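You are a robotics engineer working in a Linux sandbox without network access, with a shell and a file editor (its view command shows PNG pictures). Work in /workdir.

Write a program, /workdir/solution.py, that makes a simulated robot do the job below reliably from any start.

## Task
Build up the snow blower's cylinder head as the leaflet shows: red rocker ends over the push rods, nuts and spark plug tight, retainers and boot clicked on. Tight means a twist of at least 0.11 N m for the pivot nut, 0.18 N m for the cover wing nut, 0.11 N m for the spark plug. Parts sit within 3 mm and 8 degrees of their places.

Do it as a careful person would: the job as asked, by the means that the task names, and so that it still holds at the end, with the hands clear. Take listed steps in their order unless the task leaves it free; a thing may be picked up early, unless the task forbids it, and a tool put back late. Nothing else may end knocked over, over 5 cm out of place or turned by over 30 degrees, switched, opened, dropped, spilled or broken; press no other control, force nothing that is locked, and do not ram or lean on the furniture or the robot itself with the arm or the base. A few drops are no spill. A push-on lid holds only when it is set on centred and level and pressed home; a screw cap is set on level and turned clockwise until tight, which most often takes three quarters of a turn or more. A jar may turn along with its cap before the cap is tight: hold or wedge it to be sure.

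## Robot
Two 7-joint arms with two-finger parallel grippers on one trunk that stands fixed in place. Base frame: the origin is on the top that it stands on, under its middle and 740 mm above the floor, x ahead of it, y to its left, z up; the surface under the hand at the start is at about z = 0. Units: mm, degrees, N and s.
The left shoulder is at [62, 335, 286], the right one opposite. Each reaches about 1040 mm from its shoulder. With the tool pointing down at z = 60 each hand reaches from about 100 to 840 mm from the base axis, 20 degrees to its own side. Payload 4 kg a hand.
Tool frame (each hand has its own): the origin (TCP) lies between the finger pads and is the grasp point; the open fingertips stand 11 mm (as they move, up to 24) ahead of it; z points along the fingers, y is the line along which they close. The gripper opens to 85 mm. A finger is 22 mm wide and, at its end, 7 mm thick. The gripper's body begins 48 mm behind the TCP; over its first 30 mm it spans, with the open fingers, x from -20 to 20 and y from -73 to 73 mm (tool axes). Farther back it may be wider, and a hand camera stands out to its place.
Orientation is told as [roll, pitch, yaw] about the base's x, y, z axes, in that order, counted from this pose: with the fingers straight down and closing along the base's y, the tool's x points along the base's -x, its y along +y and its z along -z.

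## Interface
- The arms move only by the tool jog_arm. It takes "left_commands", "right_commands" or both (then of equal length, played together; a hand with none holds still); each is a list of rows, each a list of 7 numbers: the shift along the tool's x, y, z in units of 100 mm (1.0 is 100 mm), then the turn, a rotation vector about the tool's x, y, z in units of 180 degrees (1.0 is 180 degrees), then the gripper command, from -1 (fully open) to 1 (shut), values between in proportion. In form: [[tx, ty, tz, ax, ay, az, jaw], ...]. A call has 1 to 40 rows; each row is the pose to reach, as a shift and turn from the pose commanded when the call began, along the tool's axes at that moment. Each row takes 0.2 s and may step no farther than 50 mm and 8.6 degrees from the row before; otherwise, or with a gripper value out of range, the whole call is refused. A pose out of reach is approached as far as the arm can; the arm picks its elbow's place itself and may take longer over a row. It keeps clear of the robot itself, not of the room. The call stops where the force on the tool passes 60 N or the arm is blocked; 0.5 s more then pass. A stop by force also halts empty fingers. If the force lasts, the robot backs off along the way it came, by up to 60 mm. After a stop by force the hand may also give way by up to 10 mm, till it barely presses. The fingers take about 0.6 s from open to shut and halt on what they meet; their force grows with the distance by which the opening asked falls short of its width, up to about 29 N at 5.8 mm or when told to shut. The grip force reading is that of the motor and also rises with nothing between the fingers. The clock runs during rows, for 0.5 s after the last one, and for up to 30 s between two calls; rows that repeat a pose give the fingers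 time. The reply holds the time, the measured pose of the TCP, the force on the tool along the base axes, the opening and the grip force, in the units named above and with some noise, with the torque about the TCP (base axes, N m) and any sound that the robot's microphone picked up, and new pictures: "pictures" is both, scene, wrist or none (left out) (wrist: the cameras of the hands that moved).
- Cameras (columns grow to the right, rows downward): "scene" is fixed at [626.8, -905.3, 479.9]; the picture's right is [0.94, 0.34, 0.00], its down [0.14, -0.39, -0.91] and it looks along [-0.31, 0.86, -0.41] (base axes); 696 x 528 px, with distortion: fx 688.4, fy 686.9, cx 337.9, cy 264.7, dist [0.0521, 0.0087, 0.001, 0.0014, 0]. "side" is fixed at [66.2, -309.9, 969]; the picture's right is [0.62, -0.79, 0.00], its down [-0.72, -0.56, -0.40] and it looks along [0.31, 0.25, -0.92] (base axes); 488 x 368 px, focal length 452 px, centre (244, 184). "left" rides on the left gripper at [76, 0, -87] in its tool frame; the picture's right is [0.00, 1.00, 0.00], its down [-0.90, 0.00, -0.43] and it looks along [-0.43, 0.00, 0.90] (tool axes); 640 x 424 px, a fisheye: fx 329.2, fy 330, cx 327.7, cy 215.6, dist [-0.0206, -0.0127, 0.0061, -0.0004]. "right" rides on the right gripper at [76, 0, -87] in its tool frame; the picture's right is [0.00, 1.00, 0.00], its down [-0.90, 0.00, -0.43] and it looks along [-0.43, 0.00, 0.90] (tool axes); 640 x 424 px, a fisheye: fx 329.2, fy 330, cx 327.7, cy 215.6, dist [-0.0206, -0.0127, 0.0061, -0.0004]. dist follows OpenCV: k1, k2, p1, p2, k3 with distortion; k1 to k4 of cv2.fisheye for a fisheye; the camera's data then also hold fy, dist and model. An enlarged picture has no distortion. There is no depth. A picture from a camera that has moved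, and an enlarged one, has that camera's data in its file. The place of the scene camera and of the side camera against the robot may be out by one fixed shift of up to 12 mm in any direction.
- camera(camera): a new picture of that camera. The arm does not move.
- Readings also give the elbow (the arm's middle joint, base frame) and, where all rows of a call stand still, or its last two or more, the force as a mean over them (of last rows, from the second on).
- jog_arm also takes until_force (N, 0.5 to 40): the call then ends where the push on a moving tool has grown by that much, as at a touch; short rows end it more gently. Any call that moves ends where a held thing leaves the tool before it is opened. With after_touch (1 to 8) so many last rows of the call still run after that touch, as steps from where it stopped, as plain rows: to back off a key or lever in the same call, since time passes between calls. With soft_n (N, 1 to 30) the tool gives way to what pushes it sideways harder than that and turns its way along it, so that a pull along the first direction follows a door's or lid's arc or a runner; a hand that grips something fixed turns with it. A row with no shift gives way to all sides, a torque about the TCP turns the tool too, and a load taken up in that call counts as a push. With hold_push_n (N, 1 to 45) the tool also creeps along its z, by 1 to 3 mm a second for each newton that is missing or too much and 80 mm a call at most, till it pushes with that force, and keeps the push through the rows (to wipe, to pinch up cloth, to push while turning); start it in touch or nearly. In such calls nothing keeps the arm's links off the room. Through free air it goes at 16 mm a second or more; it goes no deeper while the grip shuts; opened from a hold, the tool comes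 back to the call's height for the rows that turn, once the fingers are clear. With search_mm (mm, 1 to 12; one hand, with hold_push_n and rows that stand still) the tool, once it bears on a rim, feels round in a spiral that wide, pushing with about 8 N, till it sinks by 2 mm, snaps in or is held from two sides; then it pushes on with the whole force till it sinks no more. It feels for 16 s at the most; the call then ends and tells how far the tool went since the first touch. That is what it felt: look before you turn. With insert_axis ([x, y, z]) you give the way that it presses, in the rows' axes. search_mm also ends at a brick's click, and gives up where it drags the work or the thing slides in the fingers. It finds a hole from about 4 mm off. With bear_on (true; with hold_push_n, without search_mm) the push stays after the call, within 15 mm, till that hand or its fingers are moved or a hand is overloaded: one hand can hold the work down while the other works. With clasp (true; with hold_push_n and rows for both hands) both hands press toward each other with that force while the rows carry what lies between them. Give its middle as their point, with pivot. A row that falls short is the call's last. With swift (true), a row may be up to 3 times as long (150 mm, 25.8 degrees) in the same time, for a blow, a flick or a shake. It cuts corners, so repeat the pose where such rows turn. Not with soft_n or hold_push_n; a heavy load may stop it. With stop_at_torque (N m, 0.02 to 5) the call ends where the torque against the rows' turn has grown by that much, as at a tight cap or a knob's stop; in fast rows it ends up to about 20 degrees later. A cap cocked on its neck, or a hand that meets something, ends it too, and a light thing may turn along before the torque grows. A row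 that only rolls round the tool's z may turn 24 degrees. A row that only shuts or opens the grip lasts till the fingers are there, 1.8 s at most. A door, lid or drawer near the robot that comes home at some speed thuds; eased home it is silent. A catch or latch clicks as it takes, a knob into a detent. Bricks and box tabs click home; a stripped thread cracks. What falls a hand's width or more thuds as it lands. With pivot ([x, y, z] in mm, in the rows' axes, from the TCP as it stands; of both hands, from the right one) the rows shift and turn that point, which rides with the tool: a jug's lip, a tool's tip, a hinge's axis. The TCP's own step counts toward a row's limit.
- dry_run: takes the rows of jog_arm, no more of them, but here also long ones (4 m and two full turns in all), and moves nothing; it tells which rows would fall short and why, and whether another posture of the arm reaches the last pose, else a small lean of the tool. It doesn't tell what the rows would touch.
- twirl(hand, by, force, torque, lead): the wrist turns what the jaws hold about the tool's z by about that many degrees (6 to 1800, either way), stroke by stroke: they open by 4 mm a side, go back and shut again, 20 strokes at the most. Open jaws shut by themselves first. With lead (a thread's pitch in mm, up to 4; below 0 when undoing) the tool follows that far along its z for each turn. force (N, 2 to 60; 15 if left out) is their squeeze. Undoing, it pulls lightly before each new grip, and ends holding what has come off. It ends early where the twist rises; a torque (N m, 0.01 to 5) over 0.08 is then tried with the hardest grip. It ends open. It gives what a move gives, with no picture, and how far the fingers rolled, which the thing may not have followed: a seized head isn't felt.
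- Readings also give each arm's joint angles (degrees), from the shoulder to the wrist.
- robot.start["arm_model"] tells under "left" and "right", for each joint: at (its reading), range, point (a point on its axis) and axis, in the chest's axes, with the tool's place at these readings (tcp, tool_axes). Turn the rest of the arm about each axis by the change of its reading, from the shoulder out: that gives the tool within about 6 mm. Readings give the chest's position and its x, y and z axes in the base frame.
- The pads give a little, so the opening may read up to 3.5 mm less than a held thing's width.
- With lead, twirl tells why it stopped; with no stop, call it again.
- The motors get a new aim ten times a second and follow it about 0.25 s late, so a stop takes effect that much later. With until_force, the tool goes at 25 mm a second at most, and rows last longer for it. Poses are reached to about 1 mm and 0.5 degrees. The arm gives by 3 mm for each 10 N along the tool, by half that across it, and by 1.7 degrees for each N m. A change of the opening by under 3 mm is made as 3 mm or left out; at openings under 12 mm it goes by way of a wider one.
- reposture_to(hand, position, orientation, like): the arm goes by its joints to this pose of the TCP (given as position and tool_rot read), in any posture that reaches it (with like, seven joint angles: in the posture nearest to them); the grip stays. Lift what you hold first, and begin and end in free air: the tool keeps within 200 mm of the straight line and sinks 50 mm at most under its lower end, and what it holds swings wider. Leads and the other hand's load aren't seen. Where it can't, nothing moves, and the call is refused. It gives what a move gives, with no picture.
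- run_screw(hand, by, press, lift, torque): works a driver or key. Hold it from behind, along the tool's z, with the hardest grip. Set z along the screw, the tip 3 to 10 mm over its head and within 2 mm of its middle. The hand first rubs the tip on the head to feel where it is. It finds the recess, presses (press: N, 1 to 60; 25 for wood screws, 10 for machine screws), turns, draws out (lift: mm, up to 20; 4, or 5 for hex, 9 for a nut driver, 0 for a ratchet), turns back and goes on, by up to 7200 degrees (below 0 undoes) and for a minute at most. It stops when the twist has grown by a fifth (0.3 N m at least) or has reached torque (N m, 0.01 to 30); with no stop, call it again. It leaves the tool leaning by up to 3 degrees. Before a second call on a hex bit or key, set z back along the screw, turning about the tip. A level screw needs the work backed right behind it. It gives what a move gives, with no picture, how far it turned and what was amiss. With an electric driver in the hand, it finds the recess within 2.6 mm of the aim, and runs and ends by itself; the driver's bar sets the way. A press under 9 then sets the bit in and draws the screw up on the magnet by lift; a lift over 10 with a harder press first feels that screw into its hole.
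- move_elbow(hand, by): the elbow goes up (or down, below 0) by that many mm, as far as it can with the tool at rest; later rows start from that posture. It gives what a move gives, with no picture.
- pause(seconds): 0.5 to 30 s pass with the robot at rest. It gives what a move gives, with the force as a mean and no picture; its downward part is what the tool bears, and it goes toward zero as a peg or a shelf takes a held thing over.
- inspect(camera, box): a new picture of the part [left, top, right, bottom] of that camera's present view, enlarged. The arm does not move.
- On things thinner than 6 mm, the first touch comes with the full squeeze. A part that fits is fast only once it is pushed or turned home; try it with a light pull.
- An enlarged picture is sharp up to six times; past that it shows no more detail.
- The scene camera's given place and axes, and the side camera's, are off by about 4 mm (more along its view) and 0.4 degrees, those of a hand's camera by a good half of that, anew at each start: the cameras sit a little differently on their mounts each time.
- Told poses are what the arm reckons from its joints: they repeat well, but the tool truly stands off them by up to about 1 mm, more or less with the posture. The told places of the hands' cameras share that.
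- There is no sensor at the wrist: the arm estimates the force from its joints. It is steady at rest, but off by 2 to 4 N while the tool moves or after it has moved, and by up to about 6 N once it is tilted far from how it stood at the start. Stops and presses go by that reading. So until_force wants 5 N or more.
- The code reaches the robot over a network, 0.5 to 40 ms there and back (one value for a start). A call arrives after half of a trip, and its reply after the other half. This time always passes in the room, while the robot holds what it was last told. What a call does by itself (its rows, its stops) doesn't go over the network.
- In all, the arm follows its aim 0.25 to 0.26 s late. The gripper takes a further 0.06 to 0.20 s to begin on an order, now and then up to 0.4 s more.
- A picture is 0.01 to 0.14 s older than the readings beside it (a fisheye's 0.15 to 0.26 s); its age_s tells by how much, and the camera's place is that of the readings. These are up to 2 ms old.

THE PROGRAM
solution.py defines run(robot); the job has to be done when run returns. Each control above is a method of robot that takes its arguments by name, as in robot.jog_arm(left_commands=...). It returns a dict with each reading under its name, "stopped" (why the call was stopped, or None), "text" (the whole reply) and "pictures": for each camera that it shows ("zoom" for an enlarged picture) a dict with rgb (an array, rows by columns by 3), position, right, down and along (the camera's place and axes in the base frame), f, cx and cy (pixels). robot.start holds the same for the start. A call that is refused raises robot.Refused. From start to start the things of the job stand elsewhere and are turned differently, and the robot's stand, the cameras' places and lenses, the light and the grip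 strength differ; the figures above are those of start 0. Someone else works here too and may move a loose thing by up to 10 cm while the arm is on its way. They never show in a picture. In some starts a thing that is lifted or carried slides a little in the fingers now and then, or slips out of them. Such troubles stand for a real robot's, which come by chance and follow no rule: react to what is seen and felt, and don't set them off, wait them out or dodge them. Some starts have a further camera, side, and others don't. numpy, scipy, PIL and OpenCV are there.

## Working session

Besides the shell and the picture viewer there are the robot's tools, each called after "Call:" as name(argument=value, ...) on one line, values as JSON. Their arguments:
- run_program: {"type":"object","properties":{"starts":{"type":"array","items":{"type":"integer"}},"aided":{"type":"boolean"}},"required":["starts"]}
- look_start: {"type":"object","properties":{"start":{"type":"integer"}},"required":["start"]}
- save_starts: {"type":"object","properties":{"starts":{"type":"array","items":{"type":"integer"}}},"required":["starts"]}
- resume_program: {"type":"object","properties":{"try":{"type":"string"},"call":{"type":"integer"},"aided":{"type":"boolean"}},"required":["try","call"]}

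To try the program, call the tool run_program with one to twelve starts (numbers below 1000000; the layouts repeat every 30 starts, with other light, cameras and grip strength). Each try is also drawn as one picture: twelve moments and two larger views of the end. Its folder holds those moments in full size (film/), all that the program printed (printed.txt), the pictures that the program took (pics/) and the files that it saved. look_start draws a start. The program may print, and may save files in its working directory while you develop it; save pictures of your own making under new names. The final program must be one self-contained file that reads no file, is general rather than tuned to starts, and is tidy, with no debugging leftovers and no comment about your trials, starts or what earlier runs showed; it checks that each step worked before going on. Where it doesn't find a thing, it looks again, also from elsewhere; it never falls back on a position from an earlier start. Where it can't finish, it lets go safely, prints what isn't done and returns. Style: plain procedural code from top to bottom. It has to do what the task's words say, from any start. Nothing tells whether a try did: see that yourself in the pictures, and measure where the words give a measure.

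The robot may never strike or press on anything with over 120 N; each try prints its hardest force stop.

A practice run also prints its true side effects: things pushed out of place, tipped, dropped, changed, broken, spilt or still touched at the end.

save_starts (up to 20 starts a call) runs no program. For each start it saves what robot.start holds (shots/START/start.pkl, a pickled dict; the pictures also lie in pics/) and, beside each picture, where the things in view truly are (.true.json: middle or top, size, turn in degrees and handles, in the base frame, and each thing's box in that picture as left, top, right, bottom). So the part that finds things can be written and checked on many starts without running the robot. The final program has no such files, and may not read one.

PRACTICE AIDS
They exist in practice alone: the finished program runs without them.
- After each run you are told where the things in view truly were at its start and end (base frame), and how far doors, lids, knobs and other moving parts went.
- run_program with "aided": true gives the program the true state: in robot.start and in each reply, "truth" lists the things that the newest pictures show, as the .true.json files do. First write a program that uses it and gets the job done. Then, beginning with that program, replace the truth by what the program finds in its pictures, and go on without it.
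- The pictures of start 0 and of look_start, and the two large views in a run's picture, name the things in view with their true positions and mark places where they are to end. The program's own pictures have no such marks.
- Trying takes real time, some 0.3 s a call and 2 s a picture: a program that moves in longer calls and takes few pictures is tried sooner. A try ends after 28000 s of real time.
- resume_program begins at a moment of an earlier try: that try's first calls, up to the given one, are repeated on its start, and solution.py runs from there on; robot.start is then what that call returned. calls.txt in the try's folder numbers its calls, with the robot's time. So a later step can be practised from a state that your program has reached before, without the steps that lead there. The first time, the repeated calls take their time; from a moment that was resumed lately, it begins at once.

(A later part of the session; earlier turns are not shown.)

Call:
run_program(starts=[260,261,262,263,264,265,267,272,274,280], aided=false)

```text
start 260: the program ran to its end; ended at 1531 s after 839 calls; force stops 0; side effects: none; picture: runs/035_start260/film.png
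truly, at the start (base frame, mm): cylinder head middle [383.0, -220.0, 72.0], turned -148.0 degrees; valve spring middle [110.0, -115.0, 11.0], turned -103.0 degrees; push rod middle [187.0, 39.0, 45.0], turned -45.0 degrees; rocker arm middle [201.0, -22.0, 19.0], turned -45.0 degrees; valve spring middle [177.0, -123.0, 23.0], turned -45.0 degrees; push rod middle [301.0, -74.0, 45.0], turned -45.0 degrees; rocker arm middle [239.0, -61.0, 19.0], turned -45.0 degrees; valve cover middle [581.0, -449.0, 52.0], turned -105.0 degrees; spring retainer middle [74.0, -51.0, 16.0], turned 100.0 degrees; pivot nut middle [144.0, -5.0, 19.0], turned -45.0 degrees; spring retainer middle [244.0, -174.0, 11.0], turned -131.0 degrees; pivot nut middle [273.0, 2.0, 7.0], turned 175.0 degrees; cover wing nut middle [449.0, -402.0, 21.0], turned -51.0 degrees; spark plug middle [511.0, -333.0, 22.0], turned -27.0 degrees; plug boot middle [431.0, -455.0, 10.0], turned -168.0 degrees; parts board middle [539.0, -418.0, 12.0], turned -51.0 degrees
truly, at the end (base frame, mm): cylinder head middle [382.0, -219.0, 72.0], turned -148.0 degrees; valve spring middle [407.0, -169.0, 63.0], turned -58.0 degrees; push rod middle [398.0, -245.0, 53.0], turned -169.0 degrees; rocker arm middle [383.0, -220.0, 93.0], turned -149.0 degrees; valve spring middle [367.0, -194.0, 63.0], turned -4.0 degrees; push rod middle [439.0, -219.0, 53.0], turned -68.0 degrees; rocker arm middle [423.0, -195.0, 93.0], turned -149.0 degrees; valve cover middle [403.0, -206.0, 92.0], turned -149.0 degrees; spring retainer middle [367.0, -194.0, 78.0], turned 131.0 degrees; pivot nut middle [382.0, -219.0, 104.0], turned -111.0 degrees; spring retainer middle [408.0, -168.0, 78.0], turned 146.0 degrees;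 pivot nut middle [423.0, -194.0, 104.0], turned 118.0 degrees; cover wing nut middle [403.0, -207.0, 140.0], turned -113.0 degrees; spark plug middle [326.0, -254.0, 74.0], turned -58.0 degrees; plug boot middle [326.0, -254.0, 94.0], turned 138.0 degrees; parts board middle [539.0, -418.0, 12.0], turned -51.0 degrees
The cylinder head is built up.

start 261: the program ran to its end; ended at 1611 s after 882 calls; force stops 0; side effects: none; picture: runs/035_start261/film.png
truly, at the start (base frame, mm): cylinder head middle [375.0, -116.0, 72.0], turned -121.0 degrees; valve spring middle [144.0, -80.0, 11.0], turned 10.0 degrees; push rod middle [187.0, 110.0, 45.0], turned -45.0 degrees; rocker arm middle [213.0, 159.0, 5.0], turned 56.0 degrees; valve spring middle [110.0, -48.0, 11.0], turned 156.0 degrees; push rod middle [301.0, -4.0, 45.0], turned -45.0 degrees; rocker arm middle [264.0, 20.0, 19.0], turned 163.0 degrees; valve cover middle [573.0, -348.0, 52.0], turned 41.0 degrees; spring retainer middle [165.0, 71.0, 16.0], turned -158.0 degrees; pivot nut middle [113.0, 92.0, 8.0], turned -131.0 degrees; spring retainer middle [204.0, -103.0, 16.0], turned 97.0 degrees; pivot nut middle [90.0, 21.0, 19.0], turned -143.0 degrees; cover wing nut middle [508.0, -438.0, 10.0], turned -99.0 degrees; spark plug middle [507.0, -263.0, 22.0], turned 8.0 degrees; plug boot middle [471.0, -414.0, 10.0], turned -67.0 degrees; parts board middle [541.0, -329.0, 12.0], turned -45.0 degrees
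truly, at the end (base frame, mm): cylinder head middle [375.0, -116.0, 72.0], turned -121.0 degrees; valve spring middle [349.0, -100.0, 63.0], turned -50.0 degrees; push rod middle [400.0, -131.0, 53.0], turned -152.0 degrees; rocker arm middle [399.0, -75.0, 93.0], turned -121.0 degrees; valve spring middle [374.0, -59.0, 63.0], turned -82.0 degrees; push rod middle [424.0, -90.0, 53.0], turned -111.0 degrees; rocker arm middle [375.0, -116.0, 93.0], turned -121.0 degrees; valve cover middle [388.0, -95.0, 92.0], turned 59.0 degrees; spring retainer middle [373.0, -59.0, 78.0], turned 102.0 degrees; pivot nut middle [399.0, -74.0, 104.0], turned -58.0 degrees; spring retainer middle [349.0, -100.0, 78.0], turned 95.0 degrees; pivot nut middle [375.0, -116.0, 104.0], turned 11.0 degrees; cover wing nut middle [387.0, -95.0, 140.0], turned -98.0 degrees; spark plug middle [341.0, -172.0, 74.0], turned -45.0 degrees; plug boot middle [341.0, -172.0, 94.0], turned -74.0 degrees; parts board middle [541.0, -329.0, 12.0], turned -45.0 degrees
The cylinder head is built up.

start 262: the program ran to its end; ended at 1707 s after 923 calls; force stops 0; side effects: none; picture: runs/035_start262/film.png
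truly, at the start (base frame, mm): cylinder head middle [385.0, -305.0, 72.0], turned 29.0 degrees; valve spring middle [139.0, -156.0, 23.0], turned -45.0 degrees; push rod middle [187.0, -32.0, 45.0], turned -45.0 degrees; rocker arm middle [61.0, -119.0, 7.0], turned -146.0 degrees; valve spring middle [140.0, -214.0, 11.0], turned 162.0 degrees; push rod middle [301.0, -145.0, 45.0], turned -45.0 degrees; rocker arm middle [197.0, -87.0, 19.0], turned -50.0 degrees; valve cover middle [601.0, -511.0, 52.0], turned 89.0 degrees; spring retainer middle [146.0, -71.0, 16.0], turned 110.0 degrees; pivot nut middle [284.0, -79.0, 8.0], turned -40.0 degrees; spring retainer middle [334.0, -131.0, 10.0], turned -143.0 degrees; pivot nut middle [232.0, -117.0, 19.0], turned 3.0 degrees; cover wing nut middle [507.0, -432.0, 21.0], turned 65.0 degrees; spark plug middle [544.0, -597.0, 22.0], turned -150.0 degrees; plug boot middle [496.0, -562.0, 16.0], turned -106.0 degrees; parts board middle [541.0, -470.0, 12.0], turned -45.0 degrees
truly, at the end (base frame, mm): cylinder head middle [385.0, -305.0, 72.0], turned 29.0 degrees; valve spring middle [400.0, -332.0, 63.0], turned -79.0 degrees; push rod middle [371.0, -279.0, 53.0], turned -170.0 degrees; rocker arm middle [385.0, -304.0, 93.0], turned 29.0 degrees; valve spring middle [358.0, -355.0, 63.0], turned -35.0 degrees; push rod middle [329.0, -303.0, 53.0], turned -122.0 degrees; rocker arm middle [343.0, -329.0, 93.0], turned 28.0 degrees; valve cover middle [364.0, -317.0, 92.0], turned 29.0 degrees; spring retainer middle [399.0, -331.0, 78.0], turned -1.0 degrees; pivot nut middle [343.0, -329.0, 104.0], turned -45.0 degrees; spring retainer middle [358.0, -355.0, 78.0], turned -163.0 degrees; pivot nut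 middle [385.0, -305.0, 104.0], turned -50.0 degrees; cover wing nut middle [364.0, -317.0, 140.0], turned 50.0 degrees; spark plug middle [442.0, -273.0, 74.0], turned -91.0 degrees; plug boot middle [442.0, -273.0, 94.0], turned 60.0 degrees; parts board middle [541.0, -470.0, 12.0], turned -45.0 degrees
The cylinder head is built up.

start 263: the program ran to its end; ended at 1854 s after 1074 calls; force stops 0; side effects: none; picture: runs/035_start263/film.png
truly, at the start (base frame, mm): cylinder head middle [354.0, -170.0, 72.0], turned -45.0 degrees; valve spring middle [154.0, 4.0, 23.0], turned 170.0 degrees; push rod middle [187.0, 110.0, 45.0], turned -45.0 degrees; rocker arm middle [201.0, 48.0, 19.0], turned -45.0 degrees; valve spring middle [117.0, -20.0, 23.0], turned 102.0 degrees; push rod middle [301.0, -4.0, 45.0], turned -45.0 degrees; rocker arm middle [283.0, 55.0, 18.0], turned -14.0 degrees; valve cover middle [572.0, -340.0, 52.0], turned -140.0 degrees; spring retainer middle [215.0, 132.0, 11.0], turned -42.0 degrees; pivot nut middle [144.0, 66.0, 19.0], turned -45.0 degrees; spring retainer middle [253.0, -91.0, 10.0], turned 119.0 degrees; pivot nut middle [270.0, -28.0, 19.0], turned -13.0 degrees; cover wing nut middle [434.0, -358.0, 12.0], turned -174.0 degrees; spark plug middle [443.0, -262.0, 22.0], turned 135.0 degrees; plug boot middle [467.0, -410.0, 10.0], turned 36.0 degrees; parts board middle [541.0, -329.0, 12.0], turned -45.0 degrees
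truly, at the end (base frame, mm): cylinder head middle [353.0, -170.0, 72.0], turned -45.0 degrees; valve spring middle [298.0, -157.0, 63.0], turned 132.0 degrees; push rod middle [374.0, -149.0, 53.0], turned -95.0 degrees; rocker arm middle [354.0, -170.0, 93.0], turned -46.0 degrees; valve spring middle [332.0, -190.0, 63.0], turned 149.0 degrees; push rod middle [340.0, -114.0, 53.0], turned -115.0 degrees; rocker arm middle [320.0, -135.0, 93.0], turned -48.0 degrees; valve cover middle [336.0, -153.0, 92.0], turned -45.0 degrees; spring retainer middle [298.0, -157.0, 78.0], turned -90.0 degrees; pivot nut middle [319.0, -136.0, 104.0], turned 162.0 degrees; spring retainer middle [332.0, -191.0, 78.0], turned 26.0 degrees; pivot nut middle [353.0, -170.0, 104.0], turned -115.0 degrees; cover wing nut middle [336.0, -153.0, 140.0], turned 78.0 degrees; spark plug middle [400.0, -216.0, 74.0], turned -45.0 degrees; plug boot middle [400.0, -216.0, 94.0], turned 177.0 degrees; parts board middle [541.0, -329.0, 12.0], turned -45.0 degrees
The cylinder head is built up.

start 264: the program ran to its end; ended at 1918 s after 1067 calls; force stops 0; side effects: none; picture: runs/035_start264/film.png
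truly, at the start (base frame, mm): cylinder head middle [270.0, -110.0, 72.0], turned -150.0 degrees; valve spring middle [64.0, 77.0, 23.0], turned 148.0 degrees; push rod middle [117.0, 180.0, 45.0], turned -45.0 degrees; rocker arm middle [130.0, 119.0, 19.0], turned -45.0 degrees; valve spring middle [82.0, 14.0, 23.0], turned 100.0 degrees; push rod middle [230.0, 67.0, 45.0], turned -45.0 degrees; rocker arm middle [168.0, 81.0, 19.0], turned -45.0 degrees; valve cover middle [490.0, -339.0, 52.0], turned 61.0 degrees; spring retainer middle [30.0, 94.0, 16.0], turned -45.0 degrees; pivot nut middle [61.0, 182.0, 8.0], turned -135.0 degrees; spring retainer middle [144.0, -19.0, 16.0], turned -45.0 degrees; pivot nut middle [186.0, 23.0, 19.0], turned -45.0 degrees; cover wing nut middle [362.0, -307.0, 9.0], turned -61.0 degrees; spark plug middle [342.0, -261.0, 14.0], turned 177.0 degrees; plug boot middle [428.0, -237.0, 22.0], turned 40.0 degrees; parts board middle [470.0, -258.0, 12.0], turned -45.0 degrees
truly, at the end (base frame, mm): cylinder head middle [270.0, -109.0, 72.0], turned -150.0 degrees; valve spring middle [255.0, -84.0, 63.0], turned -171.0 degrees; push rod middle [285.0, -135.0, 53.0], turned -22.0 degrees; rocker arm middle [271.0, -110.0, 93.0], turned -151.0 degrees; valve spring middle [296.0, -59.0, 63.0], turned 162.0 degrees; push rod middle [327.0, -111.0, 53.0], turned 2.0 degrees; rocker arm middle [312.0, -86.0, 93.0], turned -153.0 degrees; valve cover middle [291.0, -97.0, 92.0], turned 30.0 degrees; spring retainer middle [297.0, -59.0, 78.0], turned -43.0 degrees; pivot nut middle [312.0, -85.0, 104.0], turned -41.0 degrees; spring retainer middle [255.0, -83.0, 78.0], turned -33.0 degrees; pivot nut middle [270.0,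 -109.0, 104.0], turned -101.0 degrees; cover wing nut middle [291.0, -97.0, 140.0], turned -86.0 degrees; spark plug middle [213.0, -142.0, 74.0], turned 135.0 degrees; plug boot middle [213.0, -142.0, 94.0], turned -119.0 degrees; parts board middle [470.0, -258.0, 12.0], turned -45.0 degrees
The cylinder head is built up.

start 265: the program ran to its end; ended at 1480 s after 812 calls; force stops 0; side effects: none; picture: runs/035_start265/film.png
truly, at the start (base frame, mm): cylinder head middle [397.0, -124.0, 72.0], turned -129.0 degrees; valve spring middle [136.0, -63.0, 11.0], turned 52.0 degrees; push rod middle [187.0, 110.0, 45.0], turned -45.0 degrees; rocker arm middle [201.0, 48.0, 19.0], turned -45.0 degrees; valve spring middle [177.0, -109.0, 11.0], turned -166.0 degrees; push rod middle [301.0, -4.0, 45.0], turned -45.0 degrees; rocker arm middle [239.0, 10.0, 19.0], turned -45.0 degrees; valve cover middle [578.0, -375.0, 52.0], turned 142.0 degrees; spring retainer middle [91.0, -8.0, 11.0], turned -77.0 degrees; pivot nut middle [144.0, 87.0, 19.0], turned 61.0 degrees; spring retainer middle [214.0, -90.0, 16.0], turned -45.0 degrees; pivot nut middle [262.0, -63.0, 19.0], turned -154.0 degrees; cover wing nut middle [467.0, -409.0, 9.0], turned 16.0 degrees; spark plug middle [453.0, -249.0, 15.0], turned 172.0 degrees; plug boot middle [473.0, -309.0, 22.0], turned 131.0 degrees; parts board middle [541.0, -329.0, 12.0], turned -45.0 degrees
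truly, at the end (base frame, mm): cylinder head middle [397.0, -124.0, 72.0], turned -129.0 degrees; valve spring middle [404.0, -68.0, 63.0], turned 1.0 degrees; push rod middle [420.0, -143.0, 53.0], turned -87.0 degrees; rocker arm middle [397.0, -125.0, 93.0], turned -130.0 degrees; valve spring middle [374.0, -105.0, 63.0], turned 158.0 degrees; push rod middle [450.0, -106.0, 53.0], turned -27.0 degrees; rocker arm middle [427.0, -88.0, 93.0], turned -130.0 degrees; valve cover middle [412.0, -105.0, 92.0], turned -129.0 degrees; spring retainer middle [404.0, -68.0, 78.0], turned -8.0 degrees; pivot nut middle [427.0, -87.0, 104.0], turned -23.0 degrees; spring retainer middle [373.0, -105.0, 78.0], turned -130.0 degrees; pivot nut middle [397.0, -124.0, 104.0], turned 113.0 degrees; cover wing nut middle [412.0, -105.0, 140.0], turned 3.0 degrees; spark plug middle [355.0, -175.0, 74.0], turned 51.0 degrees; plug boot middle [355.0, -175.0, 94.0], turned -114.0 degrees; parts board middle [541.0, -329.0, 12.0], turned -45.0 degrees
The cylinder head is built up.

start 267: the program ran to its end; ended at 1501 s after 842 calls; force stops 0; side effects: none; picture: runs/035_start267/film.png
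truly, at the start (base frame, mm): cylinder head middle [387.0, -136.0, 72.0], turned -127.0 degrees; valve spring middle [106.0, -30.0, 11.0], turned 83.0 degrees; push rod middle [187.0, 110.0, 45.0], turned -45.0 degrees; rocker arm middle [201.0, 48.0, 19.0], turned -45.0 degrees; valve spring middle [206.0, -32.0, 23.0], turned -37.0 degrees; push rod middle [301.0, -4.0, 45.0], turned -45.0 degrees; rocker arm middle [111.0, 47.0, 19.0], turned -148.0 degrees; valve cover middle [572.0, -356.0, 52.0], turned 45.0 degrees; spring retainer middle [147.0, 111.0, 10.0], turned -149.0 degrees; pivot nut middle [341.0, -3.0, 7.0], turned -44.0 degrees; spring retainer middle [226.0, -119.0, 10.0], turned -13.0 degrees; pivot nut middle [237.0, -73.0, 19.0], turned -119.0 degrees; cover wing nut middle [454.0, -372.0, 12.0], turned 27.0 degrees; spark plug middle [531.0, -277.0, 22.0], turned 29.0 degrees; plug boot middle [462.0, -313.0, 22.0], turned 41.0 degrees; parts board middle [530.0, -312.0, 12.0], turned -53.0 degrees
truly, at the end (base frame, mm): cylinder head middle [387.0, -136.0, 72.0], turned -127.0 degrees; valve spring middle [392.0, -80.0, 63.0], turned 42.0 degrees; push rod middle [412.0, -154.0, 53.0], turned -94.0 degrees; rocker arm middle [388.0, -137.0, 93.0], turned -128.0 degrees; valve spring middle [364.0, -118.0, 63.0], turned -114.0 degrees; push rod middle [440.0, -116.0, 53.0], turned -19.0 degrees; rocker arm middle [417.0, -99.0, 93.0], turned -128.0 degrees; valve cover middle [402.0, -117.0, 92.0], turned 53.0 degrees; spring retainer middle [363.0, -118.0, 78.0], turned -52.0 degrees; pivot nut middle [416.0, -98.0, 104.0], turned 174.0 degrees; spring retainer middle [392.0, -80.0, 78.0], turned -11.0 degrees; pivot nut middle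 [387.0, -136.0, 104.0], turned 151.0 degrees; cover wing nut middle [402.0, -117.0, 140.0], turned -172.0 degrees; spark plug middle [348.0, -189.0, 74.0], turned -52.0 degrees; plug boot middle [348.0, -189.0, 94.0], turned -53.0 degrees; parts board middle [530.0, -312.0, 12.0], turned -53.0 degrees
The cylinder head is built up.

start 272: the program ran to its end; ended at 1579 s after 862 calls; force stops 0; side effects: none; picture: runs/035_start272/film.png
truly, at the start (base frame, mm): cylinder head middle [441.0, -149.0, 72.0], turned -135.0 degrees; valve spring middle [107.0, -40.0, 11.0], turned -72.0 degrees; push rod middle [187.0, 110.0, 45.0], turned -45.0 degrees; rocker arm middle [201.0, 48.0, 19.0], turned -45.0 degrees; valve spring middle [221.0, -82.0, 23.0], turned 56.0 degrees; push rod middle [301.0, -4.0, 45.0], turned -45.0 degrees; rocker arm middle [292.0, 54.0, 16.0], turned 173.0 degrees; valve cover middle [582.0, -368.0, 52.0], turned -43.0 degrees; spring retainer middle [234.0, -2.0, 16.0], turned -128.0 degrees; pivot nut middle [168.0, 90.0, 19.0], turned -49.0 degrees; spring retainer middle [205.0, -129.0, 4.0], turned 26.0 degrees; pivot nut middle [293.0, -35.0, 19.0], turned 129.0 degrees; cover wing nut middle [525.0, -299.0, 21.0], turned -156.0 degrees; spark plug middle [564.0, -203.0, 9.0], turned 74.0 degrees; plug boot middle [431.0, -449.0, 10.0], turned -137.0 degrees; parts board middle [547.0, -335.0, 12.0], turned -43.0 degrees
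truly, at the end (base frame, mm): cylinder head middle [440.0, -149.0, 72.0], turned -135.0 degrees; valve spring middle [453.0, -94.0, 63.0], turned 119.0 degrees; push rod middle [462.0, -170.0, 53.0], turned -73.0 degrees; rocker arm middle [440.0, -149.0, 93.0], turned -135.0 degrees; valve spring middle [420.0, -127.0, 63.0], turned 36.0 degrees; push rod middle [496.0, -136.0, 53.0], turned -63.0 degrees; rocker arm middle [474.0, -114.0, 93.0], turned -136.0 degrees; valve cover middle [458.0, -131.0, 92.0], turned 45.0 degrees; spring retainer middle [419.0, -127.0, 78.0], turned 134.0 degrees; pivot nut middle [474.0, -115.0, 104.0], turned -88.0 degrees; spring retainer middle [453.0, -93.0, 78.0], turned 79.0 degrees; pivot nut middle [440.0, -149.0, 104.0], turned 94.0 degrees; cover wing nut middle [457.0, -132.0, 140.0], turned -98.0 degrees; spark plug middle [394.0, -195.0, 74.0], turned -180.0 degrees; plug boot middle [394.0, -195.0, 94.0], turned 116.0 degrees; parts board middle [547.0, -335.0, 12.0], turned -43.0 degrees
The cylinder head is built up.

start 274: the program ran to its end; ended at 1854 s after 988 calls; force stops 0; side effects: none; picture: runs/035_start274/film.png
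truly, at the start (base frame, mm): cylinder head middle [268.0, -112.0, 72.0], turned 142.0 degrees; valve spring middle [108.0, 40.0, 23.0], turned 120.0 degrees; push rod middle [117.0, 180.0, 45.0], turned -45.0 degrees; rocker arm middle [147.0, 106.0, 19.0], turned -45.0 degrees; valve spring middle [66.0, -13.0, 10.0], turned -44.0 degrees; push rod middle [230.0, 67.0, 45.0], turned -45.0 degrees; rocker arm middle [206.0, 91.0, 19.0], turned 148.0 degrees; valve cover middle [505.0, -290.0, 52.0], turned -45.0 degrees; spring retainer middle [133.0, 207.0, 11.0], turned -157.0 degrees; pivot nut middle [12.0, 148.0, 7.0], turned -102.0 degrees; spring retainer middle [144.0, -19.0, 16.0], turned -45.0 degrees; pivot nut middle [186.0, 23.0, 19.0], turned -45.0 degrees; cover wing nut middle [410.0, -264.0, 21.0], turned -77.0 degrees; spark plug middle [488.0, -192.0, 22.0], turned 174.0 degrees; plug boot middle [350.0, -361.0, 10.0], turned -115.0 degrees; parts board middle [472.0, -256.0, 12.0], turned -45.0 degrees
truly, at the end (base frame, mm): cylinder head middle [268.0, -112.0, 72.0], turned 141.0 degrees; valve spring middle [287.0, -88.0, 63.0], turned 124.0 degrees; push rod middle [249.0, -135.0, 53.0], turned -81.0 degrees; rocker arm middle [268.0, -112.0, 93.0], turned 140.0 degrees; valve spring middle [324.0, -118.0, 63.0], turned 58.0 degrees; push rod middle [287.0, -166.0, 53.0], turned -64.0 degrees; rocker arm middle [306.0, -142.0, 93.0], turned 140.0 degrees; valve cover middle [287.0, -127.0, 92.0], turned -39.0 degrees; spring retainer middle [324.0, -119.0, 78.0], turned -63.0 degrees; pivot nut middle [306.0, -142.0, 104.0], turned -46.0 degrees; spring retainer middle [287.0, -89.0, 78.0], turned -98.0 degrees; pivot nut middle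 [268.0, -112.0, 104.0], turned -115.0 degrees; cover wing nut middle [287.0, -127.0, 140.0], turned -83.0 degrees; spark plug middle [217.0, -71.0, 74.0], turned 141.0 degrees; plug boot middle [217.0, -71.0, 94.0], turned -125.0 degrees; parts board middle [472.0, -256.0, 12.0], turned -45.0 degrees
The cylinder head is built up.

start 280: the program ran to its end; ended at 1764 s after 953 calls; force stops 0; side effects: none; picture: runs/035_start280/film.png
truly, at the start (base frame, mm): cylinder head middle [303.0, -58.0, 72.0], turned 40.0 degrees; valve spring middle [105.0, -35.0, 11.0], turned 115.0 degrees; push rod middle [117.0, 180.0, 45.0], turned -45.0 degrees; rocker arm middle [92.0, 209.0, 7.0], turned -19.0 degrees; valve spring middle [80.0, 76.0, 23.0], turned -115.0 degrees; push rod middle [230.0, 67.0, 45.0], turned -45.0 degrees; rocker arm middle [168.0, 81.0, 19.0], turned -45.0 degrees; valve cover middle [500.0, -326.0, 52.0], turned -9.0 degrees; spring retainer middle [118.0, 125.0, 16.0], turned -74.0 degrees; pivot nut middle [73.0, 136.0, 19.0], turned -45.0 degrees; spring retainer middle [158.0, 151.0, 16.0], turned 78.0 degrees; pivot nut middle [225.0, 21.0, 8.0], turned 45.0 degrees; cover wing nut middle [358.0, -281.0, 14.0], turned 60.0 degrees; spark plug middle [355.0, -181.0, 9.0], turned 111.0 degrees; plug boot middle [444.0, -234.0, 22.0], turned -105.0 degrees; leaflet middle [550.0, 11.0, 133.0], turned -46.0 degrees
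truly, at the end (base frame, mm): cylinder head middle [303.0, -59.0, 72.0], turned 40.0 degrees; valve spring middle [285.0, -112.0, 63.0], turned -130.0 degrees; push rod middle [284.0, -35.0, 53.0], turned -18.0 degrees; rocker arm middle [266.0, -90.0, 93.0], turned 39.0 degrees; valve spring middle [322.0, -82.0, 63.0], turned 152.0 degrees; push rod middle [247.0, -66.0, 53.0], turned 24.0 degrees; rocker arm middle [303.0, -58.0, 93.0], turned 38.0 degrees; valve cover middle [285.0, -74.0, 92.0], turned 40.0 degrees; spring retainer middle [322.0, -82.0, 78.0], turned 176.0 degrees; pivot nut middle [266.0, -89.0, 104.0], turned -122.0 degrees; spring retainer middle [285.0, -113.0, 78.0], turned -164.0 degrees; pivot nut middle [303.0, -59.0, 104.0], turned -142.0 degrees; cover wing nut middle [284.0, -74.0, 140.0], turned -57.0 degrees; spark plug middle [354.0, -17.0, 74.0], turned -155.0 degrees; plug boot middle [354.0, -17.0, 94.0], turned -32.0 degrees; parts board middle [470.0, -258.0, 12.0], turned -45.0 degrees
The cylinder head is built up.
```

View /workdir/runs/035_start263/film.png

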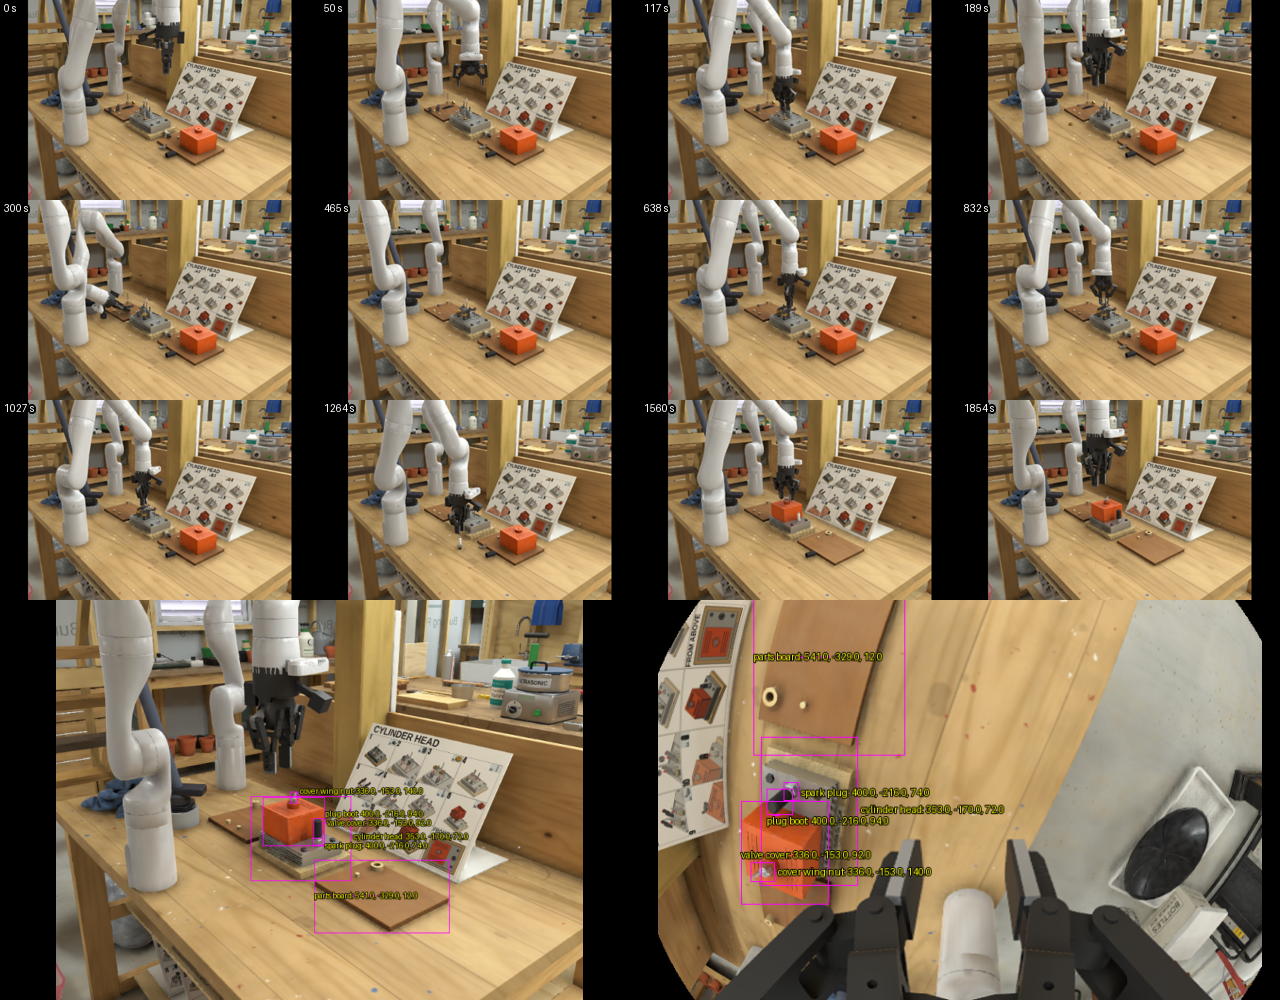

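View /workdir/tmp/ends.png

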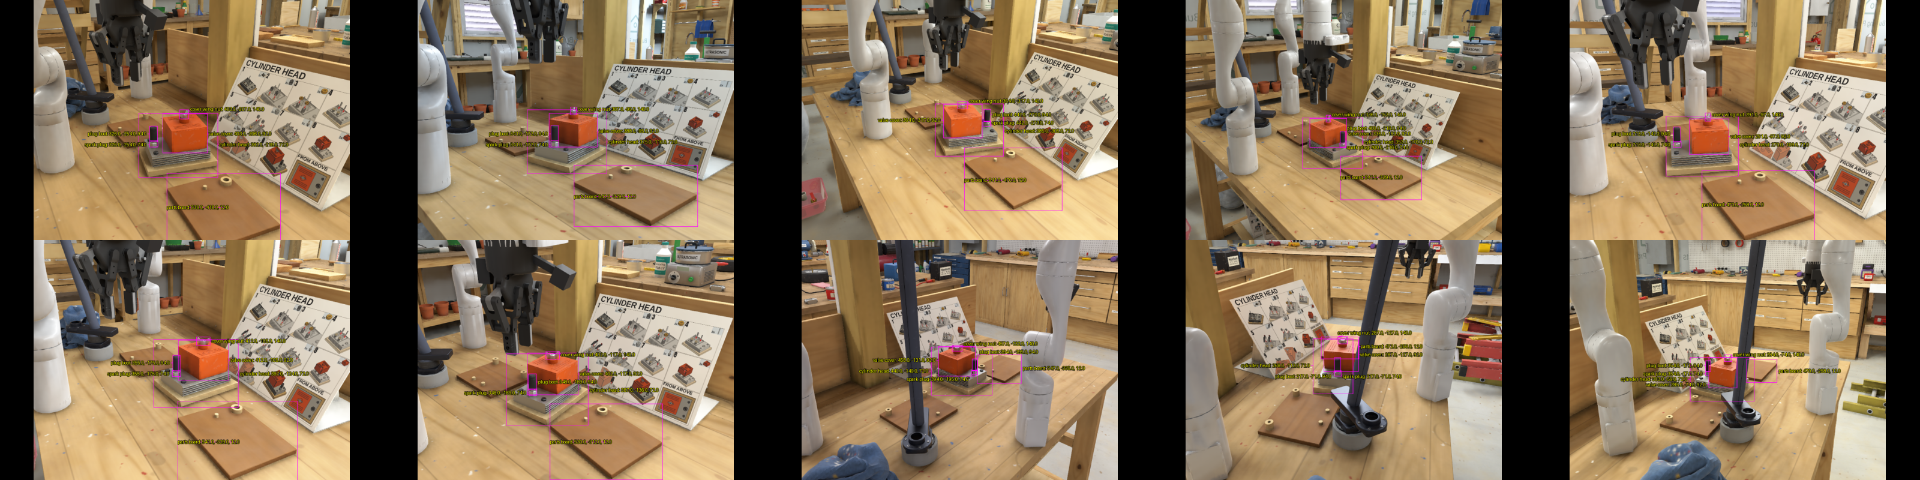

